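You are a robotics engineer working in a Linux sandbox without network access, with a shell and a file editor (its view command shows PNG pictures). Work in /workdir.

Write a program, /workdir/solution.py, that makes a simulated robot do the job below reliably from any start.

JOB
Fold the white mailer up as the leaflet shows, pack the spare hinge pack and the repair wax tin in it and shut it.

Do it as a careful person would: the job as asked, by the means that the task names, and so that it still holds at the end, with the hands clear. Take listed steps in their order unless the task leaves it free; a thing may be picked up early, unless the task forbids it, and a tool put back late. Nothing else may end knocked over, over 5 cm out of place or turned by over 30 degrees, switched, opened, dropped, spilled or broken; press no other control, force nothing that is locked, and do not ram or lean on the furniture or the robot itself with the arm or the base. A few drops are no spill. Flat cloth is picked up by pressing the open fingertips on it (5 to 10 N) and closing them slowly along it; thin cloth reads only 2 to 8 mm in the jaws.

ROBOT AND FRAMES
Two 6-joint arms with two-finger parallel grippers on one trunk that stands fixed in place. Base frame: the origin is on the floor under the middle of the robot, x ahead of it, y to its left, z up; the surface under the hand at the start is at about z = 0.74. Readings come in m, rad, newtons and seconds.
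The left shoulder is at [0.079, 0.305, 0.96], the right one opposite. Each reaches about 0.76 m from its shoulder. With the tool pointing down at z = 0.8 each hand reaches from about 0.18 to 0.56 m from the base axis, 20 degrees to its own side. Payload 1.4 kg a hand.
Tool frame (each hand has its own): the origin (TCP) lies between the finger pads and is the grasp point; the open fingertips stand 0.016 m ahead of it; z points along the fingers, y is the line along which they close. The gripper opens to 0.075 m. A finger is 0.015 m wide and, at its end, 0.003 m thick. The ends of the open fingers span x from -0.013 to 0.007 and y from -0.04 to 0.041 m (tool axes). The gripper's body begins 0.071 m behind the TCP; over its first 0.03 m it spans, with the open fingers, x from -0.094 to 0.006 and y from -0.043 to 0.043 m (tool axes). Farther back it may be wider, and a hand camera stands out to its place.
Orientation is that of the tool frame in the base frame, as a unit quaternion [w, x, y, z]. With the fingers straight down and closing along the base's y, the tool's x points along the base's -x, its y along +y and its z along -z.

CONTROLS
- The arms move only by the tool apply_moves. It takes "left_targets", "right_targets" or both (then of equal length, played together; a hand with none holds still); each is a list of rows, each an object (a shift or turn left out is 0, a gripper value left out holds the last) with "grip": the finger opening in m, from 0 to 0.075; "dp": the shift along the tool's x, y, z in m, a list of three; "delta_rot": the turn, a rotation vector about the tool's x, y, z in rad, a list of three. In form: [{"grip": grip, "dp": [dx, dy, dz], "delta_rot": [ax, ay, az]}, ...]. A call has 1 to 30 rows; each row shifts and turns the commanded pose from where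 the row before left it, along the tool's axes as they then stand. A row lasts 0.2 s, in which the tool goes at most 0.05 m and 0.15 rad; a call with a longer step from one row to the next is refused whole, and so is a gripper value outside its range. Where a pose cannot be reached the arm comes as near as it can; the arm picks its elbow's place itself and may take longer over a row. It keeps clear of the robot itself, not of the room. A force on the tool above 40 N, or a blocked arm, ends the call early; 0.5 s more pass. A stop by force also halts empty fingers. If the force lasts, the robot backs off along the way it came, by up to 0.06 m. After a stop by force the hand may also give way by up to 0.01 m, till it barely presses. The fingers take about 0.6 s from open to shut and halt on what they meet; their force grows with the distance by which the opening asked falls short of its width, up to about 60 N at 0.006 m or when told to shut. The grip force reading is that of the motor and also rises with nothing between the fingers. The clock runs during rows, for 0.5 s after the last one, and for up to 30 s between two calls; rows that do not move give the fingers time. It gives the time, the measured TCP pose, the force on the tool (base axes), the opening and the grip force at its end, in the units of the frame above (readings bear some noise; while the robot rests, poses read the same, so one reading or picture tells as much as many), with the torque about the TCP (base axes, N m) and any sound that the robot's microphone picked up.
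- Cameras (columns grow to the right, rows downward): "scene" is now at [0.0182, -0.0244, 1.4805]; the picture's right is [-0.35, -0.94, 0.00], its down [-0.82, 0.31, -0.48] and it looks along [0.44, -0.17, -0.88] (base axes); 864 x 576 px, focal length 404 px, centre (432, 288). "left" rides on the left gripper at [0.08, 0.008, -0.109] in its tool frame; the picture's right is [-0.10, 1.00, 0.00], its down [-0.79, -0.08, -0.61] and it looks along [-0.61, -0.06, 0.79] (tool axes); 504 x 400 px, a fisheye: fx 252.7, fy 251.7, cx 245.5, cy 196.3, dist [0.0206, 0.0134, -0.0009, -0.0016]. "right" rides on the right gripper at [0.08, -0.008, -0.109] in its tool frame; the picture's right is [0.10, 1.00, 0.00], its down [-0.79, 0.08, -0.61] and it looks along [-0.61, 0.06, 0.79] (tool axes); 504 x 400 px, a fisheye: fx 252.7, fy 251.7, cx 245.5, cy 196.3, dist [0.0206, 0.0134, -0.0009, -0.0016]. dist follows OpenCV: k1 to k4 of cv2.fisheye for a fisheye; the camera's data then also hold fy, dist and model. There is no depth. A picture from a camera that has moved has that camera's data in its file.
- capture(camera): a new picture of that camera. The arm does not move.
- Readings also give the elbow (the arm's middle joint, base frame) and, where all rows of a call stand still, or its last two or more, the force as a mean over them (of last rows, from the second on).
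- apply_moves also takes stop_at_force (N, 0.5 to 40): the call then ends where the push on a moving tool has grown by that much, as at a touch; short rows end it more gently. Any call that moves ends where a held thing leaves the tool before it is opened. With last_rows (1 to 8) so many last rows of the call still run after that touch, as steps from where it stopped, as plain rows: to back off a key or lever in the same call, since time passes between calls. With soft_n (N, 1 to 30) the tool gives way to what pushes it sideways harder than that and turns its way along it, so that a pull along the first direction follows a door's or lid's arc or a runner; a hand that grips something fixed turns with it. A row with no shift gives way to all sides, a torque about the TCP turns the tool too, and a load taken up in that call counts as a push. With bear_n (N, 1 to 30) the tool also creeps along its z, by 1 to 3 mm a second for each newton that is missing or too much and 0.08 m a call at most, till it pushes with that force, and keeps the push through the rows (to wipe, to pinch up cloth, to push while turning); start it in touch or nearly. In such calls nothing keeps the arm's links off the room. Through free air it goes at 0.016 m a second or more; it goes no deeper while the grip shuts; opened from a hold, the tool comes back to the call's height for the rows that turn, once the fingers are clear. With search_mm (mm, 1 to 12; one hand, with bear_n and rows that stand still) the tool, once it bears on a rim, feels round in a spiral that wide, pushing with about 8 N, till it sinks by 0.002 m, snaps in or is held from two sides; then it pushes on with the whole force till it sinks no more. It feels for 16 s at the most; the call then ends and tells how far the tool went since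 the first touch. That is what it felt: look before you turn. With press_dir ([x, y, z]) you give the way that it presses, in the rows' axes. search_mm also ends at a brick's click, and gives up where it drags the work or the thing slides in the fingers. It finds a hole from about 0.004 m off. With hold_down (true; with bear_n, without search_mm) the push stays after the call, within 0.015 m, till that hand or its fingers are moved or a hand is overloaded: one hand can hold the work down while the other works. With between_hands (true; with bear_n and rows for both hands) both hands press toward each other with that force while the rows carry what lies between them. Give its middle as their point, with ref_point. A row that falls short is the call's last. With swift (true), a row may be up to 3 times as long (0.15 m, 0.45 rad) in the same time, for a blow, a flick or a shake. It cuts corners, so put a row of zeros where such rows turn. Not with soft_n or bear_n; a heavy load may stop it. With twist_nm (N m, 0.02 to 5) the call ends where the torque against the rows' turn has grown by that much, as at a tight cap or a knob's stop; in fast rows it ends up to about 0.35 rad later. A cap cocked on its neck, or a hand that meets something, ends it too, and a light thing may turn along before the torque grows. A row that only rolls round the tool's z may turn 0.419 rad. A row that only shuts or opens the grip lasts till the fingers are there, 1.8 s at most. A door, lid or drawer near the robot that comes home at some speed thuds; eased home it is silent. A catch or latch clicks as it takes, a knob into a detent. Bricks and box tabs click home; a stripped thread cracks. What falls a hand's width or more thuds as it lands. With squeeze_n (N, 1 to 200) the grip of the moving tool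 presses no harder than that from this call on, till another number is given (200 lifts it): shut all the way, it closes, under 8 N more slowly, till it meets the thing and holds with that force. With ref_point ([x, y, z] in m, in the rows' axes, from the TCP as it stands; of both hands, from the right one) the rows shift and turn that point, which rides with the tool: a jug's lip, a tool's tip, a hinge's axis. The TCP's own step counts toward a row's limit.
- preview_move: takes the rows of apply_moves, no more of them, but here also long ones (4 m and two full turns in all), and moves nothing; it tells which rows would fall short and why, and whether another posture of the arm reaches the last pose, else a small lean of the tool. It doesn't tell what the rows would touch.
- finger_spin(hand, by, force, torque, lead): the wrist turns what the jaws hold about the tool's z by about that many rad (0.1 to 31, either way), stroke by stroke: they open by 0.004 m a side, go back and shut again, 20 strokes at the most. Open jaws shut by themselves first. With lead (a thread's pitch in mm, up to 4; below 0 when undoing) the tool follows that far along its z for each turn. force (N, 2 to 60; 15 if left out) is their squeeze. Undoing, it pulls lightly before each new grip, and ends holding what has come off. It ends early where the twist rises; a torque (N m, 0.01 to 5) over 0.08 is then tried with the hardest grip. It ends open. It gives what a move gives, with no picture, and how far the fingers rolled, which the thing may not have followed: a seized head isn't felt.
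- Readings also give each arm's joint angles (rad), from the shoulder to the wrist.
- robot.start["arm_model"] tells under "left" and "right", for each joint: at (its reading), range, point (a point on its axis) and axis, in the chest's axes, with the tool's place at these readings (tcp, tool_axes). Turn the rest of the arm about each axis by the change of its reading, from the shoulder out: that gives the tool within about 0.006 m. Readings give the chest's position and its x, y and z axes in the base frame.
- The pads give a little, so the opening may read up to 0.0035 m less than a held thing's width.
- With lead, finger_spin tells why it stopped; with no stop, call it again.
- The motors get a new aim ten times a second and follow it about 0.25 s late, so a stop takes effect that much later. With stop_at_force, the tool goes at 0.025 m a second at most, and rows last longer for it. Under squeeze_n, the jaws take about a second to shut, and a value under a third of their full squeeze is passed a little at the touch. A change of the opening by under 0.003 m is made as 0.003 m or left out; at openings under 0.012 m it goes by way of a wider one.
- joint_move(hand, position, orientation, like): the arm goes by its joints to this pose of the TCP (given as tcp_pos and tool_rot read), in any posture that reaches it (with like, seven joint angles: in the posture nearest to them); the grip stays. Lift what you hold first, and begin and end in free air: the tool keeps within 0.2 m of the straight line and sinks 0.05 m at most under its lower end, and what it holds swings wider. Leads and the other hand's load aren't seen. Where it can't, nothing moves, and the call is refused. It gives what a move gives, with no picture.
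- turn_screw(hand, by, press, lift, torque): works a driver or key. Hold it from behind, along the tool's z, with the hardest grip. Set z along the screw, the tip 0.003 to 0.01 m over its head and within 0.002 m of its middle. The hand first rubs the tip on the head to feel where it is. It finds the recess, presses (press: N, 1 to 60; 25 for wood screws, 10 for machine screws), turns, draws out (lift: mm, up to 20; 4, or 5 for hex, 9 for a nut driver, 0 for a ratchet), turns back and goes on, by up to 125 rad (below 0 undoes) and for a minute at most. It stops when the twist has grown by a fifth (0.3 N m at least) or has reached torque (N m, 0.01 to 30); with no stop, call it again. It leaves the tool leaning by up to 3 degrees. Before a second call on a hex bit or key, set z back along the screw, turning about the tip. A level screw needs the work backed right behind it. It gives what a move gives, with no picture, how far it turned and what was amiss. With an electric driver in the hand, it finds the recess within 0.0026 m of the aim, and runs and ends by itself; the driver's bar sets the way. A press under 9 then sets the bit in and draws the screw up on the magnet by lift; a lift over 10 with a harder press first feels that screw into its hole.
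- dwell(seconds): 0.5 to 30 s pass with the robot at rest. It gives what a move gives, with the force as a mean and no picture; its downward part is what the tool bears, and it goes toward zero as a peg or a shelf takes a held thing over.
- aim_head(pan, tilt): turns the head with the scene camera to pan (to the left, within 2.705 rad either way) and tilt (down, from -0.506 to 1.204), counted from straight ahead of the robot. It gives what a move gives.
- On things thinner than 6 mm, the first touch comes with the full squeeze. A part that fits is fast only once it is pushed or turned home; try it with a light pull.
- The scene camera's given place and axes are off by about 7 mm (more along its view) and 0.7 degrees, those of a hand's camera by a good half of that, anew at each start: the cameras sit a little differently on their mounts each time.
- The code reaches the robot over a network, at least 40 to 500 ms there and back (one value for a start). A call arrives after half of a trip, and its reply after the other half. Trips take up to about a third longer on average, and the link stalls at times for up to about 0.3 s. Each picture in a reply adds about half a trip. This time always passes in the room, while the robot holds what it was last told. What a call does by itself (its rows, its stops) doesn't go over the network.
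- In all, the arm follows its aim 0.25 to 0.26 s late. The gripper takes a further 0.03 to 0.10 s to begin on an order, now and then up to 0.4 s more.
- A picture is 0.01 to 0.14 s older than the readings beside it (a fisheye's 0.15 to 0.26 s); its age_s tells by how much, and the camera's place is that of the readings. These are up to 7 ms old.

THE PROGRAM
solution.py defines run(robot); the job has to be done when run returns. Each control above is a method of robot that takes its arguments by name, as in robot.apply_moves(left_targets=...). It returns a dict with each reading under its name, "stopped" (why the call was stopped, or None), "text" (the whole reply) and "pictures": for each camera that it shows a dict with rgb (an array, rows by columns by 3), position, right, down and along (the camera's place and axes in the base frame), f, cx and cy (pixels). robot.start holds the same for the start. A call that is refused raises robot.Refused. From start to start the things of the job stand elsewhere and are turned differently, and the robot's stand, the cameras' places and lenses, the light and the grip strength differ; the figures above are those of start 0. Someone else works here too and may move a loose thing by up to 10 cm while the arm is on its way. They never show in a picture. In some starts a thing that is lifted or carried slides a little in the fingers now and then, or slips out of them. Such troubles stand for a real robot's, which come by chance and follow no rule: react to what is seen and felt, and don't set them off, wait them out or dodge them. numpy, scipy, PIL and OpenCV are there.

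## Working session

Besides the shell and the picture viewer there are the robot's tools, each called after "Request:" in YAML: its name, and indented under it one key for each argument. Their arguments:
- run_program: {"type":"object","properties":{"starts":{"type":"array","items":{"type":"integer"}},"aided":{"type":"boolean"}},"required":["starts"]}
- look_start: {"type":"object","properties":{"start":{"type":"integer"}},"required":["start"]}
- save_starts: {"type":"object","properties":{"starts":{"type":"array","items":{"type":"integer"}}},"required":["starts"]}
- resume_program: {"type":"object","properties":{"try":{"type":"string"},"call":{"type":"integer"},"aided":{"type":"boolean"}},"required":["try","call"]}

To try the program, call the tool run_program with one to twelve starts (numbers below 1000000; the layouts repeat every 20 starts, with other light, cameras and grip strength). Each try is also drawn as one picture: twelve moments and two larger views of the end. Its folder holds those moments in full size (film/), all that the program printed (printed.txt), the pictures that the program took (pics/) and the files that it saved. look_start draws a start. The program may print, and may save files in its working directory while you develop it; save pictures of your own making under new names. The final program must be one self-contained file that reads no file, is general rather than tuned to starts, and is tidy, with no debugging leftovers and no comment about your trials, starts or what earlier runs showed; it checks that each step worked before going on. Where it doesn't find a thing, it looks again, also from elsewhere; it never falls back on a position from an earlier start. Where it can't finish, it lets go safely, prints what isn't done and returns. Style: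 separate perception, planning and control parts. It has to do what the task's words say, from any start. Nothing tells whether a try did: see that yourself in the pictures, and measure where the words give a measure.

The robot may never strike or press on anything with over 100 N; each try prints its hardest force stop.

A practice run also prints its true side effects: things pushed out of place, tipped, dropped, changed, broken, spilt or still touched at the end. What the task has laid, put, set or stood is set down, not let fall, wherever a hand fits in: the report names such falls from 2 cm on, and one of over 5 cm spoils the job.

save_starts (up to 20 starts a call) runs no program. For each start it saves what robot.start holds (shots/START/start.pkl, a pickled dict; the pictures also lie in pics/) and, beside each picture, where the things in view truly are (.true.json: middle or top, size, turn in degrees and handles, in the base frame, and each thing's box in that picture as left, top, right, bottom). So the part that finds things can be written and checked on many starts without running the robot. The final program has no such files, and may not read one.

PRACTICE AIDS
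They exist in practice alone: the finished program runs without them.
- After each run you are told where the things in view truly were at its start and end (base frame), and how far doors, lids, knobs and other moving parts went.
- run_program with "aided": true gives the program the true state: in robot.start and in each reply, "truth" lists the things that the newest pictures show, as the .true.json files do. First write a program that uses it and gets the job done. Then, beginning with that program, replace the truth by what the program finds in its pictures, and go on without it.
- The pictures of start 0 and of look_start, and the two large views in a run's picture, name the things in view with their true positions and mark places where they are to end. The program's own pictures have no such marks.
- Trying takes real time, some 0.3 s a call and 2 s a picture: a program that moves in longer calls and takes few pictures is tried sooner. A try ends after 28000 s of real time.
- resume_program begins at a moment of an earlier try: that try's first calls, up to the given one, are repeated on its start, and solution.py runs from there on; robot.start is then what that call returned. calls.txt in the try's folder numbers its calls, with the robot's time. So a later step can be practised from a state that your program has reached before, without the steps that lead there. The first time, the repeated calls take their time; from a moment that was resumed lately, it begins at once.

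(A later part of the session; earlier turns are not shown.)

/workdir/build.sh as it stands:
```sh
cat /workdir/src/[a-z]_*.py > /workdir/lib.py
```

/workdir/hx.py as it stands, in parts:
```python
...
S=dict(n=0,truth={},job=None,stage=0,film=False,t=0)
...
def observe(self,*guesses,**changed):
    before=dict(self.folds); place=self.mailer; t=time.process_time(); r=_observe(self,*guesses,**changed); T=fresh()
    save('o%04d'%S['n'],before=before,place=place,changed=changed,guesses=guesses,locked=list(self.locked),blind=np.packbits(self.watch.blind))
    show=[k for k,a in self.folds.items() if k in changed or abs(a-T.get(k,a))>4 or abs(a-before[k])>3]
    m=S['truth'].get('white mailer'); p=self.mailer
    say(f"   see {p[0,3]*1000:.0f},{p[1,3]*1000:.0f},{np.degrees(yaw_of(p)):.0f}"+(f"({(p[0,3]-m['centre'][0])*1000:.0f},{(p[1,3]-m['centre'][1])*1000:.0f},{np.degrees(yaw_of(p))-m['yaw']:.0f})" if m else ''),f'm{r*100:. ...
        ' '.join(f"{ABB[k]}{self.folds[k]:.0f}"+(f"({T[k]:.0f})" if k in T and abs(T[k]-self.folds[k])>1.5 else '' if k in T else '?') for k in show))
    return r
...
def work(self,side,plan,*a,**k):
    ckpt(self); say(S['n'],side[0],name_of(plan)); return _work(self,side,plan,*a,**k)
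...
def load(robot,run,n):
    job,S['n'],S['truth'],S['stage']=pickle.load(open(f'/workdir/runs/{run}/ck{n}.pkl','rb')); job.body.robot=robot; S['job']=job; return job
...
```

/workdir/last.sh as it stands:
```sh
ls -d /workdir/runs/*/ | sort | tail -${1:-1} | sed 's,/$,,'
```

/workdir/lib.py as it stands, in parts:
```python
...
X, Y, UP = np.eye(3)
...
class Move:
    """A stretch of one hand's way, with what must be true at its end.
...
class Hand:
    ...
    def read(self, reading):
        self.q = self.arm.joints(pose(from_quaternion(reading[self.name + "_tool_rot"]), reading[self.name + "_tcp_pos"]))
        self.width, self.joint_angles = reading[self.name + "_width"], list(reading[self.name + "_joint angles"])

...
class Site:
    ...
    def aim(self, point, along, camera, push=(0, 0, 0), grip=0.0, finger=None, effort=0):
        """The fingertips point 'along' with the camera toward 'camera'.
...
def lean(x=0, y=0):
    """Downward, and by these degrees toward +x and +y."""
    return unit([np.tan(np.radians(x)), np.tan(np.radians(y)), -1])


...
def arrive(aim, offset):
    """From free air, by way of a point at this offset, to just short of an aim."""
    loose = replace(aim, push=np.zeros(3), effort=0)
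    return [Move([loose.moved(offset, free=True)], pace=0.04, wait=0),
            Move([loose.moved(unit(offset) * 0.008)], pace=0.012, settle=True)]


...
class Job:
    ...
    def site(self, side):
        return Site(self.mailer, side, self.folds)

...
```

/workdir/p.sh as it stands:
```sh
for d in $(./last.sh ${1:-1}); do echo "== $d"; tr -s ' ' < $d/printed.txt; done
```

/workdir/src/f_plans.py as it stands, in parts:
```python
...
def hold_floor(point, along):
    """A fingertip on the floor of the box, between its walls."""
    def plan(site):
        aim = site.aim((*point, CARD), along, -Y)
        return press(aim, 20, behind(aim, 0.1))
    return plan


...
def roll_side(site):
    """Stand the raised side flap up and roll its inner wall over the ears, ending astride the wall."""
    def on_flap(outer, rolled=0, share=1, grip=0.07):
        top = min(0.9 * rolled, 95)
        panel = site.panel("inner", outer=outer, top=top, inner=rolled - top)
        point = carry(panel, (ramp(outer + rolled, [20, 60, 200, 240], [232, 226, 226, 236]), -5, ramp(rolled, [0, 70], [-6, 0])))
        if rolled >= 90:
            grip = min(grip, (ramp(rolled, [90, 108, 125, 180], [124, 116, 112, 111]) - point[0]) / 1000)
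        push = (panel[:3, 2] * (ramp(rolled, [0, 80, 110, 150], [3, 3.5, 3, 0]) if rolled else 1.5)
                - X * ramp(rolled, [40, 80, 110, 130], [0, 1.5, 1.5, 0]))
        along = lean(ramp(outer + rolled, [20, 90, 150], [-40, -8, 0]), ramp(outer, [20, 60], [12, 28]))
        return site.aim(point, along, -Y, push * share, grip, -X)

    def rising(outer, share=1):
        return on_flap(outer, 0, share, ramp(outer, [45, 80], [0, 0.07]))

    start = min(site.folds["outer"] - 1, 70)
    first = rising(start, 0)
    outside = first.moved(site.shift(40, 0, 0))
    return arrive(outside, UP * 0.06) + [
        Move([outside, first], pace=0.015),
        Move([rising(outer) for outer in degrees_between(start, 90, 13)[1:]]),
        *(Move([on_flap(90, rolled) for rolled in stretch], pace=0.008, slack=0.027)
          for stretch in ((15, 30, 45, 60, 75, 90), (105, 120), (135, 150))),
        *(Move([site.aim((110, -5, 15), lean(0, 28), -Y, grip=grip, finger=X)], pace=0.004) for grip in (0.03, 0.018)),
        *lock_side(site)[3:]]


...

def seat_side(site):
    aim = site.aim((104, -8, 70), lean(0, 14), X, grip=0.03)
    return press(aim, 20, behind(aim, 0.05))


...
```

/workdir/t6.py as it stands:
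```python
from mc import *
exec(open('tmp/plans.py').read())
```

Request:
run_program:
  starts: [11,7,15]
  aided: true

```text
start 11: the program ran to its end; ended at 1291 s after 551 calls; force stops 0; side effects: none; picture: runs/065_start11/film.png
truly, at the start (base frame, m): white mailer middle [0.395, 0.06, 0.741], turned -97.0 degrees; spare hinge pack middle [0.352, 0.373, 0.75], turned -128.0 degrees; white mailer inside top [0.399, 0.06, 0.743], turned -97.0 degrees; repair wax tin middle [0.491, -0.223, 0.749], turned -63.0 degrees; white mailer left front ear middle [0.315, 0.207, 0.741], turned to -0.0 degrees (shut 90.0, open 0.0); white mailer front wall middle [0.297, 0.073, 0.741], turned to 0.0 degrees (shut 90.0, open 0.0); white mailer left outer wall middle [0.413, 0.2, 0.741], turned to 0.0 degrees (shut 90.0, open 0.0); white mailer left wall top middle [0.418, 0.236, 0.741], turned to 0.0 degrees (shut 90.0, open 0.0); white mailer left inner wall middle [0.422, 0.271, 0.741], turned to 0.0 degrees (shut 90.0, open 0.0); white mailer left back ear middle [0.509, 0.181, 0.741], turned to 0.0 degrees (shut 90.0, open 0.0); white mailer right front ear middle [0.28, -0.061, 0.741], turned to -0.0 degrees (shut 90.0, open 0.0); white mailer back wall middle [0.493, 0.048, 0.741], turned to -0.0 degrees (shut 90.0, open 0.0); white mailer right outer wall middle [0.376, -0.079, 0.741], turned to 0.0 degrees (shut 90.0, open 0.0); white mailer right inner wall middle [0.367, -0.15, 0.741], turned to 0.0 degrees (shut 90.0, open 0.0); white mailer right wall top middle [0.372, -0.115, 0.741], turned to 0.0 degrees (shut 90.0, open 0.0); white mailer right back ear middle [0.474, -0.086, 0.741], turned to 0.0 degrees (shut 90.0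, open 0.0)
truly, at the end (base frame, m): white mailer middle [0.395, -0.008, 0.741], turned -89.0 degrees; spare hinge pack middle [0.413, 0.426, 0.75], turned -124.0 degrees; white mailer inside top [0.399, -0.008, 0.743], turned -89.0 degrees; repair wax tin middle [0.403, -0.442, 0.749], turned -94.0 degrees; white mailer right inner wall middle [0.396, -0.168, 0.791], turned to 54.2 degrees (shut 90.0, open 0.0); white mailer right wall top middle [0.396, -0.181, 0.759], turned to 49.5 degrees (shut 90.0, open 0.0); white mailer left inner wall middle [0.393, 0.204, 0.742], turned to 0.3 degrees (shut 90.0, open 0.0); white mailer right outer wall middle [0.396, -0.148, 0.749], turned to 13.0 degrees (shut 90.0, open 0.0); white mailer right front ear middle [0.359, -0.113, 0.773], turned to 90.4 degrees (shut 90.0, open 0.0); white mailer left wall top middle [0.393, 0.169, 0.742], turned to -0.4 degrees (shut 90.0, open 0.0)
truly, parts that move: white mailer left front ear turns from 90 (shut) to 0 (open) degrees: -0 at the start, -61.4 to 172 on the way, 94 at the end; white mailer front wall turns from 90 (shut) to 0 (open) degrees: 0 at the start, 0 to 156.4 on the way, 89.9 at the end; white mailer left outer wall turns from 90 (shut) to 0 (open) degrees: 0 at the start, 0 to 4.1 on the way, 0.1 at the end; white mailer left wall top turns from 90 (shut) to 0 (open) degrees: 0 at the start, -0.4 to 2.8 on the way, -0.4 at the end; white mailer left inner wall turns from 90 (shut) to 0 (open) degrees: 0 at the start, 0 to 2.5 on the way, 0.3 at the end; white mailer left back ear turns from 90 (shut) to 0 (open) degrees: 0 at the start, -30.1 to 172 on the way, 92.1 at the end; white mailer right front ear turns from 90 (shut) to 0 (open) degrees: -0 at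 the start, -61.6 to 171.6 on the way, 90.4 at the end; white mailer back wall turns from 90 (shut) to 0 (open) degrees: -0 at the start, -0 to 149.2 on the way, 82.9 at the end

start 7: the program ran to its end; ended at 1218 s after 577 calls; force stops 0; side effects: none; picture: runs/065_start7/film.png
truly, at the start (base frame, m): white mailer middle [0.348, -0.082, 0.741], turned -80.0 degrees; spare hinge pack middle [0.376, 0.283, 0.75], turned 69.0 degrees; white mailer inside top [0.352, -0.081, 0.743], turned -80.0 degrees; repair wax tin middle [0.483, -0.503, 0.749], turned -126.0 degrees; white mailer right front ear middle [0.274, -0.231, 0.741], turned to -0.0 degrees (shut 90.0, open 0.0); white mailer right outer wall middle [0.371, -0.221, 0.741], turned to 0.0 degrees (shut 90.0, open 0.0); white mailer right wall top middle [0.377, -0.256, 0.741], turned to 0.0 degrees (shut 90.0, open 0.0); white mailer right inner wall middle [0.383, -0.291, 0.741], turned to 0.0 degrees (shut 90.0, open 0.0); white mailer left wall top middle [0.318, 0.093, 0.741], turned to 0.0 degrees (shut 90.0, open 0.0); white mailer left outer wall middle [0.324, 0.057, 0.741], turned to 0.0 degrees (shut 90.0, open 0.0); white mailer left front ear middle [0.229, 0.035, 0.741], turned to -0.0 degrees (shut 90.0, open 0.0); white mailer left inner wall middle [0.313, 0.127, 0.741], turned to 0.0 degrees (shut 90.0, open 0.0); white mailer right back ear middle [0.467, -0.199, 0.741], turned to 0.0 degrees (shut 90.0, open 0.0); white mailer front wall middle [0.25, -0.098, 0.741], turned to 0.0 degrees (shut 90.0, open 0.0); white mailer left back ear middle [0.422, 0.067, 0.741], turned to 0.0 degrees (shut 90.0, open 0.0); white mailer back wall middle [0.446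, -0.065, 0.741], turned to -0.0 degrees (shut 90.0, open 0.0)
truly, at the end (base frame, m): white mailer middle [0.403, -0.008, 0.741], turned -92.0 degrees; spare hinge pack middle [0.421, 0.423, 0.75], turned 87.0 degrees; white mailer inside top [0.407, -0.009, 0.743], turned -92.0 degrees; repair wax tin middle [0.402, -0.429, 0.749], turned -122.0 degrees; white mailer left inner wall middle [0.41, 0.204, 0.742], turned to 0.3 degrees (shut 90.0, open 0.0); white mailer right inner wall middle [0.398, -0.169, 0.794], turned to 48.4 degrees (shut 90.0, open 0.0); white mailer right wall top middle [0.398, -0.181, 0.761], turned to 50.4 degrees (shut 90.0, open 0.0); white mailer left wall top middle [0.409, 0.168, 0.742], turned to -0.3 degrees (shut 90.0, open 0.0); white mailer right outer wall middle [0.399, -0.148, 0.75], turned to 14.8 degrees (shut 90.0, open 0.0)
truly, parts that move: white mailer right front ear turns from 90 (shut) to 0 (open) degrees: -0 at the start, -69.3 to 172 on the way, 90.3 at the end; white mailer right outer wall turns from 90 (shut) to 0 (open) degrees: 0 at the start, -6.8 to 90.5 on the way, 14.8 at the end; white mailer right wall top turns from 90 (shut) to 0 (open) degrees: 0 at the start, -0.4 to 99.1 on the way, 50.4 at the end; white mailer right inner wall turns from 90 (shut) to 0 (open) degrees: 0 at the start, -0.4 to 98.4 on the way, 48.4 at the end; white mailer left wall top turns from 90 (shut) to 0 (open) degrees: 0 at the start, -0.4 to 2.6 on the way, -0.3 at the end; white mailer left outer wall turns from 90 (shut) to 0 (open) degrees: 0 at the start, 0 to 4.2 on the way, 0.1 at the end; white mailer left front ear turns from 90 (shut) to 0 (open) degrees: -0 at the start, -69.3 to 171.4 on the way, 90.1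 at the end; white mailer left inner wall turns from 90 (shut) to 0 (open) degrees: 0 at the start, 0 to 2.5 on the way, 0.3 at the end

start 15: the program ran to its end; ended at 116 s after 61 calls; force stops 0; side effects: none; picture: runs/065_start15/film.png
truly, at the start (base frame, m): white mailer middle [0.412, -0.143, 0.741], turned -120.0 degrees; spare hinge pack middle [0.57, 0.234, 0.75], turned -9.0 degrees; white mailer inside top [0.415, -0.145, 0.743], turned -120.0 degrees; repair wax tin middle [0.539, -0.463, 0.749], turned 162.0 degrees; white mailer right inner wall middle [0.306, -0.326, 0.741], turned to 0.0 degrees (shut 90.0, open 0.0); white mailer right wall top middle [0.324, -0.296, 0.741], turned to 0.0 degrees (shut 90.0, open 0.0); white mailer right outer wall middle [0.342, -0.265, 0.741], turned to 0.0 degrees (shut 90.0, open 0.0); white mailer right back ear middle [0.429, -0.308, 0.741], turned to 0.0 degrees (shut 90.0, open 0.0); white mailer right front ear middle [0.26, -0.211, 0.741], turned to -0.0 degrees (shut 90.0, open 0.0); white mailer right lid wing middle [0.523, -0.347, 0.741], turned to 0.0 degrees (shut 90.0, open 0.0)
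truly, at the end (base frame, m): white mailer middle [0.412, -0.143, 0.741], turned -120.0 degrees; spare hinge pack middle [0.409, 0.431, 0.75], turned 6.0 degrees; white mailer inside top [0.415, -0.145, 0.743], turned -120.0 degrees; repair wax tin middle [0.47, -0.416, 0.749], turned 163.0 degrees; white mailer right lid wing middle [0.523, -0.347, 0.741], turned to 0.0 degrees (shut 90.0, open 0.0); white mailer right back ear middle [0.429, -0.308, 0.741], turned to 0.0 degrees (shut 90.0, open 0.0); white mailer tuck flap middle [0.663, -0.287, 0.741], turned to -0.0 degrees (shut 90.0, open 0.0); white mailer lid middle [0.582, -0.241, 0.741], turned to -0.0 degrees (shut 90.0, open 0.0); white mailer right inner wall middle [0.306, -0.326, 0.741], turned to 0.0 degrees (shut 90.0, open 0.0); white mailer right wall top middle [0.324, -0.296, 0.741], turned to 0.0 degrees (shut 90.0, open 0.0); white mailer right outer wall middle [0.342, -0.265, 0.741], turned to 0.0 degrees (shut 90.0, open 0.0); white mailer back wall middle [0.498, -0.192, 0.741], turned to -0.0 degrees (shut 90.0, open 0.0); white mailer left lid wing middle [0.644, -0.136, 0.741], turned to 0.0 degrees (shut 90.0, open 0.0); white mailer right front ear middle [0.26, -0.211, 0.741], turned to -0.0 degrees (shut 90.0, open 0.0); white mailer left back ear middle [0.564, -0.074, 0.741], turned to 0.0 degrees (shut 90.0, open 0.0); white mailer front wall middle [0.326, -0.093, 0.741], turned to 0.0 degrees (shut 90.0, open 0.0)
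truly, parts that move: white mailer right inner wall turns from 90 (shut) to 0 (open) degrees: 0 at the start, 0 to 0 on the way, 0 at the end; white mailer right wall top turns from 90 (shut) to 0 (open) degrees: 0 at the start, 0 to 0 on the way, 0 at the end; white mailer right outer wall turns from 90 (shut) to 0 (open) degrees: 0 at the start, 0 to 0 on the way, 0 at the end; white mailer right back ear turns from 90 (shut) to 0 (open) degrees: 0 at the start, 0 to 0 on the way, 0 at the end; white mailer right front ear turns from 90 (shut) to 0 (open) degrees: -0 at the start, -0 to -0 on the way, -0 at the end; white mailer right lid wing turns from 90 (shut) to 0 (open) degrees: 0 at the start, 0 to 0 on the way, 0 at the end; white mailer front wall turns from 90 (shut) to 0 (open) degrees: 0 at the start, 0 to 0 on the way, 0 at the end; white mailer back wall turns from 90 (shut) to 0 (open) degrees: -0 at the start, -0 to -0 on the way, -0 at the end
```

```bash
cd /workdir; sh p.sh 3
```

```text
== /workdir/runs/065_start11
 see 384,39,-88(3,5,0) m91 
96 r lift_wall front
 see 384,39,-88(3,5,0) m89 F14? rfe12(20)
122 r push_front_wall
 see 385,38,-88(3,4,-1) m88 F88? rfe-30 lfe-31
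155 l hold_front_wall
 see 356,1,-97(2,5,-0) m86 F88?
166 r lift_wall back
 see 355,0,-98(2,4,-1) m88 B24? rbe2(18)
195 r push_back_wall
 see 355,0,-98(3,4,0) m88 B86? rbe-5 lbe-12?
227 l hold_front_wall
 see 391,1,-90(2,5,-0) m91 F88?
239 r push_back_ear 168
 see 392,0,-90(3,4,-0) m88 B76? rbe91?
262 r push_front_ear 168
 see 392,-0,-90(2,5,0) m90 B76? rfe94
282 l push_back_ear 168
 see 392,-0,-90(3,4,0) m82 B69? lbe99?
304 l push_front_ear 168
 see 394,-1,-91(3,4,0) m87 B69? lfe96?
324 r straighten_back_wall
 see 396,1,-92(3,5,0) m86 B86? lbe104?
334 r lift_side
 see 397,-1,-92(2,4,0) m88 ro12
355 r roll_side
 see 399,-2,-92(2,5,-0) m88 rfe94(89) ro50 rt57(54) ri57(60)
383 r roll_side
the right hand is held back by 29 mm
 see 401,-3,-92(3,5,-0) m87 ro36(32) rt27(56) ri86(60)
403 r roll_side
 see 403,-5,-93(2,5,-1) m84 ro32(28) rt21(56) ri91(60)
430 l hold_front_wall
 see 386,1,-90(3,5,0) m85 F90? ro32(28) rt22(56) ri89(60)
445 r straighten_back_wall
 see 403,5,-95(2,5,-1) m87 B86? rbe86? ro28(24) rt21(53) ri85(58) lbe106?
456 r roll_side
 see 406,3,-95(2,5,-1) m83 rbe89? ro17(13) rt10(52) ri95(57)
484 l hold_front_wall
 see 393,0,-90(3,5,-1) m80 F89? rt12(52) ri96(57) lbe101?
495 r roll_side
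 see 395,-1,-90(3,5,-1) m76 ro14 rt7(50) ri96(54) lbe98?
523 r roll_side
 see 397,-3,-90(2,5,-1) m78 ro14 rt7(50) ri96(54)
TROUBLE 551 the right side doesn't stay rolled
 
== /workdir/runs/065_start15
TROUBLE 61 the right hand is held back by 22 mm
 
== /workdir/runs/065_start7
 see 378,42,-87(-9,6,1) m84 
131 r lift_wall front
 see 379,42,-87(-8,6,1) m85 F13? rfe13(16)
158 r push_front_wall
 see 379,43,-87(-8,6,-0) m77 F89? rfe-32 lfe-36(-33)
197 l hold_front_wall
 see 356,0,-98(-8,5,0) m73 F89? lfe-32
211 r lift_wall back
 see 356,0,-98(-8,5,0) m72 B26?
240 r push_back_wall
 see 355,1,-98(-8,6,0) m75 B84? rbe-4 lbe-10?
273 l hold_front_wall
 see 389,-2,-90(-8,6,-0) m67 F89?
284 r push_back_ear 168
 see 389,-2,-90(-8,6,-0) m67 B74? rbe90?
307 r push_front_ear 168
 see 390,-1,-89(-9,7,-0) m67 B74? rfe94
328 l push_back_ear 168
 see 390,-1,-89(-8,6,-0) m61 B73? lbe98?
350 l push_front_ear 168
 see 390,-1,-89(-8,6,-0) m66 B73? lfe93?
370 r straighten_back_wall
 see 391,0,-90(-8,6,0) m73 B85?
382 r lift_side
 see 391,-0,-90(-8,6,0) m74 ro12 lfe95(90)
406 r roll_side
 ! 423 stopped in row 3 (right hand): the held thing left the tool; the commanded pose is now the measured one
 see 391,-1,-91(-7,7,-0) m77 rfe95(90) ro50 rt58(56) ri54 lfe96(90)
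437 r roll_side
the right hand is held back by 33 mm
 see 391,-1,-91(-8,7,1) m77 ro33(30) rt22(56) ri86(54)
457 r roll_side
 see 392,-1,-92(-8,8,0) m67 ro18(15) rt12(56) ri95(54)
486 r straighten_back_wall
 see 394,-0,-92(-8,8,0) m70 B85? ro19(15) rt12(56) ri94(54)
496 r roll_side
 see 395,-1,-92(-8,7,0) m71 rfe90? ro16 rt8(52) ri95(51)
523 r roll_side
 see 395,-1,-92(-8,7,0) m70 ro15 rt5(51) ri95(49)
550 r roll_side
 see 395,-1,-92(-8,7,0) m71 ro16 rt6(50) ri93(48)
TROUBLE 577 the right side doesn't stay rolled
 
```

```bash
cd /workdir && grep -n -A22 "^355 r roll_side" runs/065_start11/trace.txt | cut -c1-150; grep -n -A22 "^406 r roll_side" runs/065_start7/trace.txt | cut -c1-150; grep -n -A30 "def side_roll" old/gx.py; grep -n -A14 "def lock" old/gx.py
```

```text
164:355 r roll_side
165-      357 m0 l[63,-42,90] m[2,1,-2] P[0,0,0] F[1,1,1] w0.0 
166-      358 m1 l[45,-4,11] m[-1,0,1] P[0,0,0] F[1,-3,1] w0.0 
167-      359 m2 l[47,-1,6] m[2,-1,3] P[0,0,-20] F[4,-6,26] w0.0 
168-      361 m0 r[276,-8,76] m[5,-3,-3] P[0,0,0] F[1,0,2] w0.0 
169-      363 m1 r[272,-5,27] m[1,0,0] P[0,0,0] F[1,1,2] w0.0 
170-      364 m2 r[234,-8,16] m[3,-3,-3] P[0,0,0] F[3,3,-1] w0.0 
171-      365 m3 r[110,-3,122] m[-6,2,2] P[-1,0,0] F[4,-3,0] w70.3 
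172-      366 m4 r[55,-10,64] m[-1,-5,-5] P[-1,0,-3] F[1,2,3] w67.2 
173-      367 m5 r[61,-9,39] m[2,-4,-4] P[0,0,-2] F[1,-1,5] w54.2 
174-      368 m6 r[73,-5,22] m[0,0,4] P[0,0,0] F[0,-2,5] w37.2 
175-      369 m7 r[111,-4,18] m[1,1,3] P[0,0,0] F[1,0,5] w29.0 
176-      370 m8 r[109,-4,18] m[-1,1,3] P[0,0,0] F[-1,2,2] w19.5 
177-      371 m9 r[102,-3,18] m[-3,2,1] P[0,0,0] F[-3,3,-1] w18.5 
178-      372 m10 r[104,-9,8] m[-1,-4,-7] P[0,0,-18] F[-1,0,19] w18.9 
179-      373 m11 r[102,-3,12] m[-3,2,-3] P[0,0,0] F[-1,0,5] w18.9 
180-      374 m12 r[103,-3,12] m[-2,2,-3] P[0,0,0] F[0,1,1] w29.6 
181-   see 399,-2,-92(2,5,-0) m88 rfe94(89) ro50 rt57(54) ri57(60)
182-383 r roll_side
183-      385 m0 l[64,-51,87] m[4,-8,-5] P[0,0,0] F[1,0,2] w0.0 
184-      386 m1 l[46,-3,10] m[0,0,-1] P[0,0,0] F[2,-3,1] w0.0 
185-      387 m2 l[48,-3,4] m[3,-4,0] P[0,0,-20] F[4,-7,27] w0.0 
186-      389 m0 r[232,-4,148] m[0,1,1] P[0,0,0] F[0,0,2] w9.2 
164:406 r roll_side
165-      408 m0 l[63,-47,91] m[2,-4,-1] P[0,0,0] F[1,1,2] w0.0 
166-      412 m1 l[47,-4,9] m[1,0,0] P[0,0,0] F[0,0,2] w0.0 
167-      413 m2 l[48,-9,-2] m[3,-9,-5] P[0,0,-20] F[0,-4,26] w0.0 
168-      415 m0 r[274,-7,79] m[3,-2,1] P[0,0,0] F[-2,-3,1] w0.0 
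169-      416 m1 r[272,-5,27] m[1,0,1] P[0,0,0] F[0,0,1] w0.0 
170-      417 m2 r[236,-8,15] m[5,-3,-4] P[0,0,0] F[3,3,-2] w0.0 
171-      418 m3 r[112,-3,123] m[-4,2,3] P[-2,0,0] F[3,-4,0] w70.3 
172-      419 m4 r[59,-7,67] m[3,-2,-3] P[-2,0,-3] F[2,2,5] w67.0 
173-      420 m5 r[62,-7,44] m[3,-2,1] P[0,0,-2] F[0,1,5] w54.0 
174-      421 m6 r[73,-3,23] m[1,2,5] P[0,0,0] F[0,-1,5] w37.2 
175-      422 m7 r[112,-2,21] m[2,2,6] P[0,0,0] F[0,-2,5] w30.0 
176-  ! 423 stopped in row 3 (right hand): the held thing left the tool; the commanded pose is now the measured one
177-      424 m8 r[110,-3,22] m[0,2,7] P[0,0,0] F[-1,1,0] w18.2 
178-      425 m9 r[103,-2,22] m[-2,3,5] P[0,0,0] F[-1,2,0] w16.5 
179-      426 m10 r[106,-7,13] m[1,-2,-2] P[0,0,-18] F[0,0,18] w17.0 
180-      427 m11 r[103,-1,16] m[-2,3,1] P[0,0,0] F[1,-2,6] w16.8 
181-      428 m12 r[103,-2,16] m[-3,3,1] P[0,0,0] F[-1,0,2] w30.5 
182-   see 391,-1,-91(-7,7,-0) m77 rfe95(90) ro50 rt58(56) ri54 lfe96(90)
183-437 r roll_side
184-      439 m0 l[65,-46,92] m[4,-3,0] P[0,0,0] F[0,1,2] w0.0 
185-      440 m1 l[45,-5,10] m[-2,-1,0] P[0,0,0] F[1,-3,1] w0.0 
186-      441 m2 l[43,-8,0] m[-2,-8,-2] P[0,0,-20] F[0,-3,23] w0.0 
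61:def side_roll(job,R):
62-    S_=Site(job.mailer,R); U=lambda a,f=1: side_aim(job,R,a,0,f,I(a,[45,80],[0,0.07]))
63-    first=U(12,0); go(job,R,[first.moved(S_.way((0.045,0,0.05))),first.moved(S_.way((0.04,0,0.0))),first],'under',pace=0.015,cap=False)
64-    go(job,R,[U(a) for a in (25,40,55,70,80,90)],90,cap=False)
65-    for Ps in ((15,30,45,60,75,90),(105,120),(135,150)):
66-        go(job,R,[side_aim(job,R,90,p) for p in Ps],Ps[-1],pic=f'v{Ps[-1]}',pace=0.008)
67-        if job.hands[R].miss()[2]>0.025: raise Trouble('jam')
68-    C=lambda g,z=15: S_.aim((110,-5,z),lean(0,28),-Y,grip=g,finger=X)
69-    for g in (0.03,0.024,0.018,0.012,0.006):
70-        go(job,R,C(g),g,pace=0.004,wait=2); print('     grip',S['last'][R+'_gripper_force'])
71-    go(job,R,S_.aim((105,-5,15),lean(0,28),-Y,grip=0),'pinch',wait=3,pic='pinch')
72-    opened=S_.aim((105,-5,15),lean(0,28),-Y,grip=0.03); go(job,R,opened,'open',wait=2,pic='open')
73-    go(job,R,opened.moved(-opened.rotation[:,2]*0.07),'up',pace=0.015)
74-
75-READY=(0.4,0,1.9,1.2,1.57,0)
76-def reach(job,H,a,back=0.09):
77-    free=a.moved(-a.rotation[:,2]*back,free=True,push=np.zeros(3))
78-    job.body.move({H:[posture(job.hands[H].arm,READY,None),free]},pace=0.04)
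79-    job.body.move({H:a.moved(-a.rotation[:,2]*0.008,push=np.zeros(3))},pace=0.012,wait=1); job.body.settle(H,within=0.002)
80-def leave(job,H,back=0.09):
81-    hand=job.hands[H]; here=Aim(hand.tip(),hand.arm.true_tool(hand.goal)[:3,:3],hand.at)
82-    job.body.move({H:[here,here.moved(-here.rotation[:,2]*back)]},pace=0.015)
83-    job.body.move({H:[posture(hand.arm,READY,None),posture(hand.arm,PARKED,None)]},pace=0.04)
84-def hold_base(job,H,f=18):
85-    a=Site(job.mailer,H).aim((45,0,3),lean(-10,26),-Y,grip=0); reach(job,H,a); job.body.move({H:[a,a.moved(0,push=-f*UP)]},pace=0.012)
86-def hold_ear(job,H,f=22):
87-    S_=Site(job.mailer,H); b=job.angles['back']; e=job.angles[H+' back ear']
88-    def G(t,e,g,push=(0,0,0)):
89-        M=panel_poses({'back':t,'right back ear':e})['right back ear']
90-        return ride(S_,M,(104.8+47,66.4+42,1.5),(-sin(38),-cos(38),0),X,grip=g,push=push)
91-    reach(job,H,G(b,e,0.035),0.07); go(job,H,[G(b,e,0.035),G(b,e,0)],'pinch',wait=3,cap=False)
138:def lock(job,R,sq=12):
139-    S_=Site(job.mailer,R); C=lambda g,z=17,f=0: S_.aim((105.3,-5,z),lean(0,28),-Y,grip=g,push=(0,0,-f))
140-    reach(job,R,C(0.03,75),0.02); go(job,R,C(0.03),'around',cap=False)
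141-    job.body.move({R:C(0)},wait=4,squeeze_n=sq); st(job,'pinch %.0f'%S['last'][R+'_gripper_force'])
142-    go(job,R,C(0,15,18),'down',pace=0.005,wait=2)
143-    job.body.move({R:[C(0,15),C(0.03,15)]},wait=2,squeeze_n=200); st(job,'open'); leave(job,R,0.08)
144-def follow(job,R,steps,limit,within=0.003,tries=3):
145-    extra=np.zeros(3); h=job.hands[R]
146-    for t,aim in steps:
147-        for _ in range(tries):
148-            go(job,R,aim.moved(0,push=aim.push+extra),f'{t} P{np.round(job.mailer[:3,:3].T@(aim.push+extra),1).tolist()}',pace=0.008,pic=f'd{S["n"]}')
149-            J=h.arm.levers(h.goal,h.at); miss=h.miss()
150-            extra=extra-0.8*np.linalg.solve(J.T@(J/STIFFNESS[:,None]),miss); extra*=min(1,limit/np.linalg.norm(extra))
151-            if np.linalg.norm(miss)<within: break
152-def tuck(job,R,top=85):
```

```bash
cd /workdir && for r in 051 052 053; do ls -d runs/${r}*; tr -s ' ' < runs/${r}_start11/printed.txt | cut -c1-170 | grep -v '^ *$' | tail -42; done
```

```text
runs/051_start11
340 M 383,4,-91.9 (true 381,0,-92) ok0.89 F=88 B=85 rfe=92(90) rbe=90 ro=3(4) lfe=96 lbe=100
350 touch F[0.6,-0.9,7.7] R[251,-1,1]m[0,-1,1]w70.1 | 
351 in F[5.8,-4.5,4.6] R[242,0,2]m[-3,0,2]w70.6 | 
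352 in F[5.8,-5.5,3.1] R[242,0,2]m[-3,0,1]w70.8 | 
354 10 F[4.9,4.7,-1.3] R[239,0,24]m[-3,0,0]w70.6 | F=89 B=84 lfe=95 lbe=91? rfe=90 rbe=90 ro=10 rt=4 ri=3 @384,-3,741,-92
356 30 F[2.0,4.0,0.2] R[217,1,70]m[-9,1,1]w70.6 | F=89 B=84 lfe=95 lbe=91? rfe=90 rbe=90 ro=24 rt=12 ri=11 @384,-3,741,-92
358 50 F[1.5,-0.1,-2.9] R[186,1,103]m[-10,1,-2]w70.3 | F=89 B=84 lfe=95 lbe=91? rfe=90 rbe=90 ro=46 rt=10 ri=9 @384,-3,741,-92
360 off F[-1.0,-4.7,-0.3] R[335,0,98]m[1,0,-2]w70.3 | F=89 B=84 lfe=95 lbe=91? rfe=90 rbe=90 ro=46 @384,-3,741,-92
CKPT pried 360
362 under F[2.5,3.7,-2.7] R[232,-6,17]m[1,-1,-3] | F=89 B=84 lfe=95 lbe=91? rfe=90 rbe=90 ro=17 @385,-3,741,-92
364 55 F[1.5,4.1,0.7] R[180,-2,98]m[-2,3,4]w19.7 | F=89 B=84 lfe=95 lbe=91? rfe=90 rbe=90 ro=51 rt=8 ri=8 @385,-3,741,-92
366 90 F[3.7,-3.1,0.0] R[111,-3,122]m[-4,2,3]w70.3 | F=89 B=84 lfe=95 lbe=91? rfe=90 rbe=90 ro=87 rt=7 ri=6 @385,-3,741,-92
368 45 F[4.6,-2.1,0.9] R[72,-5,106]m[-2,0,-1]w70.3 | F=89 B=84 lfe=95 lbe=91? rfe=90 rbe=90 ro=90 rt=39 ri=13 @385,-3,741,-92
370 75 F[1.8,0.4,3.4] R[57,-9,77]m[-1,-4,-6]w70.3 | F=89 B=84 lfe=95 lbe=91? rfe=90 rbe=90 ro=90 rt=74 ri=13 @385,-3,741,-92
372 90 F[1.2,0.2,4.8] R[57,-9,66]m[1,-4,-4]w67.2 | F=89 B=84 lfe=95 lbe=91? rfe=90 rbe=90 ro=90 rt=86 ri=12 @385,-3,741,-92
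374 120 F[0.6,-0.6,4.3] R[63,-8,45]m[2,-3,-1]w51.2 | F=89 B=86 lfe=95 lbe=91? rfe=90 rbe=90 ro=90 rt=99 ri=25 @385,-3,741,-92
376 150 F[0.8,-1.7,6.1] R[79,-5,32]m[1,0,4]w33.6 | F=89 B=86 lfe=95 lbe=91? rfe=90 rbe=90 ro=90 rt=99 ri=49 @385,-3,741,-92
378 160 F[0.3,-2.6,8.8] R[87,-3,29]m[2,2,5]w24.6 | F=89 B=86 lfe=95 lbe=91? rfe=90 rbe=90 ro=90 rt=98 ri=61 @385,-3,741,-92
380 170 F[0.4,-3.6,15.8] R[92,-4,29]m[-1,2,8]w21.4 | F=88 B=86 lfe=95 lbe=91? rfe=93 rbe=92 ro=90 rt=89 ri=74 @385,-3,741,-92
382 180 F[1.4,-1.3,7.7] R[98,-4,29]m[-2,1,9]w15.1 | F=88 B=85 lfe=95 lbe=91? rfe=92 rbe=92 ro=90 rt=74 ri=97 @385,-3,741,-92
384 pinch F[1.9,-3.9,13.3] R[106,-4,29]m[1,1,9]w8.4 | F=88 B=85 lfe=95 lbe=91? rfe=90 rbe=90 ro=90 rt=72 ri=108 @385,-2,741,-92
386 open F[0.0,0.0,2.0] R[108,-6,19]m[3,-1,-1]w29.4 | F=88 B=85 lfe=95 lbe=91? rfe=90 rbe=90 ro=90 rt=78 ri=101 @385,-2,741,-92
388 up F[1.3,-0.2,-3.5] R[107,-39,83]m[2,-1,1]w29.4 | F=88 B=85 lfe=95 lbe=91? rfe=90 rbe=90 ro=90 rt=78 ri=101 @385,-2,741,-92
393 end | F=88? B=85? lfe=95? lbe=91? rfe=90 rbe=90? ro=90? rt=79 ri=101? @385,-2,741,-92
CKPT side1 393
runs/052_start11
right_elbow: [0.1881, -0.197, 1.181]
left joints allow a turn about the tool's z of: [2.618, -1.571]
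chest position: [-0.0003, 0.0001, 0.9598]
chest axes: [[1.0, 0.0, 0.0005], [0.0, 1.0, 0.0], [-0.0005, 0.0, 1.0]]
head pan, tilt: [0.0, 1.101]
KEYS {'taken': ''}
430 160 F[-0.6,-1.9,7.2] L[-85,-2,31]m[0,3,7]w24.4 | F=88 B=86 lfe=95? lbe=91? lo=90 lt=98 li=61 rfe=90 rbe=90 ro=90 rt=80 ri=100 @385,-2,741,-92
, 13.5]
left_ft_torque: [-0.4, -0.05, 0.14]
left_width: 0.0212
left_gripper_force: 24.0
left_joint angles: [0.599, 0.506, 0.0, 2.08, 0.208, 1.815, 0.473]
left_elbow: [0.182, 0.217, 1.191]
right_tcp_pos: [0.3719, -0.0486, 0.7569]
right_tool_rot: [0.214, 0.021, 0.974, 0.072]
right_wrist_force: [-3.7, -3.5, 25.4]
right_ft_torque: [0.01, 0.02, -0.02]
right_width: 0.0
right_gripper_force: 40.8
right_joint angles: [0.677, 0.579, 0.0, 2.079, 0.058, 1.733, 0.684]
right_elbow: [0.1881, -0.197, 1.181]
left joints allow a turn about the tool's z of: [2.618, -1.571]
chest position: [-0.0006, 0.0003, 0.96]
chest axes: [[1.0, 0.0, 0.0007], [0.0, 1.0, 0.0], [-0.0007, 0.0, 1.0]]
head pan, tilt: [0.0, 1.101]
KEYS {'taken': ''}
432 170 F[-0.6,-3.4,13.5] L[-90,-2,32]m[2,3,10]w21.2 | F=88 B=86 lfe=95? lbe=91? lo=90 lt=89 li=74 rfe=90 rbe=90 ro=90 rt=80 ri=100 @385,-2,741,-92
KEYS {'taken': ''}
434 180 F[-0.8,-1.4,5.2] L[-96,-2,31]m[4,3,11]w16.4 | F=88 B=86 lfe=95? lbe=91? lo=90 lt=76 li=93 rfe=90 rbe=90 ro=90 rt=80 ri=100 @385,-2,741,-92
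KEYS {'right_mean force': [-2.93, -3.19, 25.01], 'left_mean force': [-4.57, 4.22, 14.13]}
KEYS {'taken': ''}
436 pinch F[-4.2,-5.0,15.1] L[-101,-2,32]m[4,3,12]w14.9 | F=88 B=86 lfe=95? lbe=91? lo=90 lt=74 li=98 rfe=90 rbe=90 ro=90 rt=80 ri=100 @385,-2,741,-92
KEYS {'right_mean force': [-4.26, -4.05, 26.95], 'left_mean force': [0.13, -0.97, 2.32]}
KEYS {'taken': ''}
438 open F[0.0,-0.4,2.0] L[-101,-2,21]m[4,3,1]w30.0 | F=88 B=86 lfe=95? lbe=91? lo=89 lt=81 li=84 rfe=90 rbe=90 ro=90 rt=80 ri=100 @386,-2,741,-92
KEYS {'taken': ''}
440 up F[1.2,3.6,-1.8] L[-105,-33,84]m[0,5,2]w29.8 | F=88 B=86 lfe=95? lbe=91? lo=55 lt=58 li=53 rfe=90 rbe=90 ro=90 rt=80 ri=100 @385,-2,741,-92
KEYS {"right joints allow a turn about the tool's z of": [1.222, -2.967]}
KEYS {"right joints allow a turn about the tool's z of": [2.094, -2.094]}
KEYS {'taken': ''}
445 M 388,3,-92.3 (true 386,-2,-92) ok0.78 F=87 B=86 rfe=82(90) rbe=82 ro=88 rt=85(80) ri=95 lw=4 lfe=97 lbe=101 lo=90 lt=85(57) li=95
CKPT sides 445
runs/053_start11
413 under F[-4.4,1.4,-1.2] L[-233,-6,21]m[-2,-1,1] | 
414 90 F[-3.1,-3.1,0.5] L[-111,-3,123]m[5,2,4]w69.5 | 
416 90 F[-0.9,0.2,2.9] L[-54,-7,67]m[2,-2,-3]w69.5 | F=88 B=85 lfe=95? lbe=91? lo=90 lt=88 li=11 rfe=90 rbe=90? ro=90 rt=80 ri=100 @385,-2,741,-92
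418 120 F[0.3,-0.5,4.4] L[-60,-6,43]m[-1,-1,0]w54.0 | F=88 B=86 lfe=95? lbe=91? lo=90 lt=98 li=28 rfe=90 rbe=90? ro=90 rt=80 ri=100 @385,-2,741,-92
420 150 F[1.7,-1.5,5.0] L[-71,-2,24]m[1,3,6]w38.9 | F=88 B=86 lfe=95? lbe=91? lo=90 lt=99 li=50 rfe=90 rbe=90? ro=90 rt=80 ri=100 @385,-2,741,-92
422 0.03 F[0.6,-1.3,4.5] L[-111,-1,21]m[-1,3,6]w28.8 | F=88 B=86 lfe=95? lbe=91? lo=90 lt=99 li=60 rfe=90 rbe=90? ro=90 rt=80 ri=100 @385,-2,741,-92
 grip 1.3
424 0.024 F[2.1,1.3,0.7] L[-110,-1,20]m[0,4,5]w25.0 | F=88 B=86 lfe=95? lbe=91? lo=90 lt=90 li=73 rfe=90 rbe=90? ro=90 rt=80 ri=100 @385,-2,741,-92
 grip 5.7
 ! 425 stopped in row 3 (left hand): the held thing left the tool; the commanded pose is now the measured one
427 0.018 F[0.8,2.6,1.4] L[-110,-2,21]m[0,3,6]w16.8 | F=88 B=86 lfe=95? lbe=91? lo=90 lt=74 li=97 rfe=90 rbe=90? ro=90 rt=80 ri=100 @386,-2,741,-92
 grip 10.4
429 0.012 F[1.2,1.4,1.5] L[-109,-2,21]m[1,3,6]w12.2 | F=88 B=86 lfe=95? lbe=91? lo=90 lt=69 li=107 rfe=90 rbe=90? ro=90 rt=80 ri=100 @386,-2,741,-92
 grip 7.0
431 0.006 F[2.5,2.2,2.4] L[-108,-1,21]m[2,3,6]w8.6 | F=87 B=86 lfe=95? lbe=91? lo=90 lt=69 li=111 rfe=90 rbe=90? ro=90 rt=80 ri=100 @386,-3,742,-92
 grip 26.9
433 pinch F[-3.4,-3.1,5.8] L[-105,0,22]m[0,5,7]w8.6 | F=87 B=86 lfe=95? lbe=91? lo=90 lt=70 li=110 rfe=90 rbe=90? ro=90 rt=80 ri=100 @386,-3,741,-92
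435 open F[-2.0,-2.0,1.2] L[-106,-4,15]m[-1,1,0]w30.2 | F=87 B=86 lfe=95? lbe=91? lo=90 lt=69 li=109 rfe=90 rbe=90? ro=90 rt=80 ri=100 @386,-3,741,-92
437 up F[0.7,2.9,-0.1] L[-103,-36,78]m[1,2,2]w30.2 | F=87 B=86 lfe=95? lbe=91? lo=90 lt=69 li=109 rfe=90 rbe=90? ro=90 rt=80 ri=100 @386,-3,741,-92
442 M 389,2,-92.2 (true 386,-3,-92) ok0.81 F=86 B=86 rfe=82(90) rbe=82 ro=89(90) rt=85(80) ri=95(100) lw=3 lfe=97 lbe=101 lo=89 lt=85 li=95
CKPT sides 442
```

```bash
cd /workdir && python - <<'E'
import re
p='src/f_plans.py'; s=open(p).read()
old=s[s.index("        *(Move([site.aim((110, -5, 15)"):s.index("def seat_side")]
new='''        *(Move([site.aim((110, -5, 10), lean(6, 28), -Y, grip=grip, finger=X)], pace=0.004) for grip in (0.032, 0.022)),
        *lock_side(site)[3:]]


def lock_side(site):
    """Pinch a rolled side shut, low and with a roll that lifts its tabs over the floor; then draw them down into their slots."""
    def astride(grip, z, force=0, tilt=0):
        return site.aim((105.3 - grip * 200, -5, z), lean(tilt, 28), -Y, -force * UP, grip)

    return arrive(astride(0.03, 75), UP * 0.025) + [
        Move([astride(0.03, 10, tilt=4)], slack=0.02),
        Move([astride(0.012, 10, -3, 2)], pace=0.002), Move([astride(0, 11, -3)], pace=0.003, wait=2, jaws=(0.006, 0.0105)),
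        Move([astride(0, 17)], wait=3, squeeze=12),
        Move([astride(0, 15, 18)], pace=0.005, wait=2, squeeze=12),
        Move([astride(0, 15)], squeeze=12), Move([astride(0.03, 15)], wait=2)]


'''
s=s.replace(old,new); open(p,'w').write(s)
E
sh build.sh; cat > solution.py <<'E'
import sys; sys.path.insert(0,'/workdir')
from hx import *
@guard
def run(robot):
    job=load(robot,'065_start11',355); S['film']=True
    job.work('right',roll_side,hold_floor((45, 0), lean(-10, 26)))
    job.observe({'right_outer':90,'right_top':84,'right_inner':96})
    job.work('right',seat_side); job.observe()
    job.work('left',lift_side,hold_floor((45, 0), lean(-10, 26))); job.observe({'left_outer':14},left_outer=(0,45))
    job.work('left',roll_side,hold_floor((45, 0), lean(-10, 26)))
    job.observe({'left_outer':90,'left_top':84,'left_inner':96})
    job.work('left',seat_side); job.observe()
E
python t6.py lock_side roll_side 2>&1 | tail -5
```

```text
(no output)
```

Request:
resume_program:
  try: "065_start11"
  call: 355
  aided: true

```text
start 11: the program ran to its end; ended at 1067 s after 132 calls; force stops 2, the hardest at 40 N; side effects: none; picture: runs/066_start11/film.png
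truly, at the start (base frame, m): white mailer middle [0.395, 0.06, 0.741], turned -97.0 degrees; spare hinge pack middle [0.352, 0.373, 0.75], turned -128.0 degrees; white mailer inside top [0.399, 0.06, 0.743], turned -97.0 degrees; repair wax tin middle [0.491, -0.223, 0.749], turned -63.0 degrees; white mailer left front ear middle [0.315, 0.207, 0.741], turned to -0.0 degrees (shut 90.0, open 0.0); white mailer front wall middle [0.297, 0.073, 0.741], turned to 0.0 degrees (shut 90.0, open 0.0); white mailer left outer wall middle [0.413, 0.2, 0.741], turned to 0.0 degrees (shut 90.0, open 0.0); white mailer left wall top middle [0.418, 0.236, 0.741], turned to 0.0 degrees (shut 90.0, open 0.0); white mailer left inner wall middle [0.422, 0.271, 0.741], turned to 0.0 degrees (shut 90.0, open 0.0); white mailer left back ear middle [0.509, 0.181, 0.741], turned to 0.0 degrees (shut 90.0, open 0.0); white mailer right front ear middle [0.28, -0.061, 0.741], turned to -0.0 degrees (shut 90.0, open 0.0); white mailer back wall middle [0.493, 0.048, 0.741], turned to -0.0 degrees (shut 90.0, open 0.0); white mailer right outer wall middle [0.376, -0.079, 0.741], turned to 0.0 degrees (shut 90.0, open 0.0); white mailer right inner wall middle [0.367, -0.15, 0.741], turned to 0.0 degrees (shut 90.0, open 0.0); white mailer right wall top middle [0.372, -0.115, 0.741], turned to 0.0 degrees (shut 90.0, open 0.0); white mailer right back ear middle [0.474, -0.086, 0.741], turned to 0.0 degrees (shut 90.0, open 0.0)
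truly, at the end (base frame, m): white mailer middle [0.393, -0.001, 0.741], turned -92.0 degrees; spare hinge pack middle [0.413, 0.426, 0.75], turned -124.0 degrees; white mailer inside top [0.397, -0.001, 0.743], turned -92.0 degrees; repair wax tin middle [0.403, -0.442, 0.749], turned -94.0 degrees; white mailer right wall top middle [0.388, -0.151, 0.794], turned to 57.1 degrees (shut 90.0, open 0.0); white mailer right inner wall middle [0.389, -0.121, 0.81], turned to 49.4 degrees (shut 90.0, open 0.0); white mailer left wall top middle [0.397, 0.146, 0.796], turned to 56.4 degrees (shut 90.0, open 0.0); white mailer right outer wall middle [0.389, -0.131, 0.766], turned to 48.9 degrees (shut 90.0, open 0.0); white mailer right front ear middle [0.353, -0.104, 0.773], turned to 91.4 degrees (shut 90.0, open 0.0); white mailer right lid wing middle [0.465, -0.125, 0.873], turned to 1.3 degrees (shut 90.0, open 0.0)
truly, parts that move: white mailer left front ear turns from 90 (shut) to 0 (open) degrees: -0 at the start, -61.4 to 172 on the way, 92 at the end; white mailer front wall turns from 90 (shut) to 0 (open) degrees: 0 at the start, 0 to 156.4 on the way, 89.5 at the end; white mailer left outer wall turns from 90 (shut) to 0 (open) degrees: 0 at the start, 0 to 90.5 on the way, 51.7 at the end; white mailer left wall top turns from 90 (shut) to 0 (open) degrees: 0 at the start, -0.4 to 98.5 on the way, 56.4 at the end; white mailer left inner wall turns from 90 (shut) to 0 (open) degrees: 0 at the start, -0.1 to 96.2 on the way, 51.7 at the end; white mailer left back ear turns from 90 (shut) to 0 (open) degrees: 0 at the start, -30.1 to 172 on the way, 92.5 at the end; white mailer right front ear turns from 90 (shut) to 0 (open) degrees: -0 at the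 start, -61.6 to 171.6 on the way, 91.4 at the end; white mailer back wall turns from 90 (shut) to 0 (open) degrees: -0 at the start, -0 to 149.2 on the way, 85.6 at the end
```

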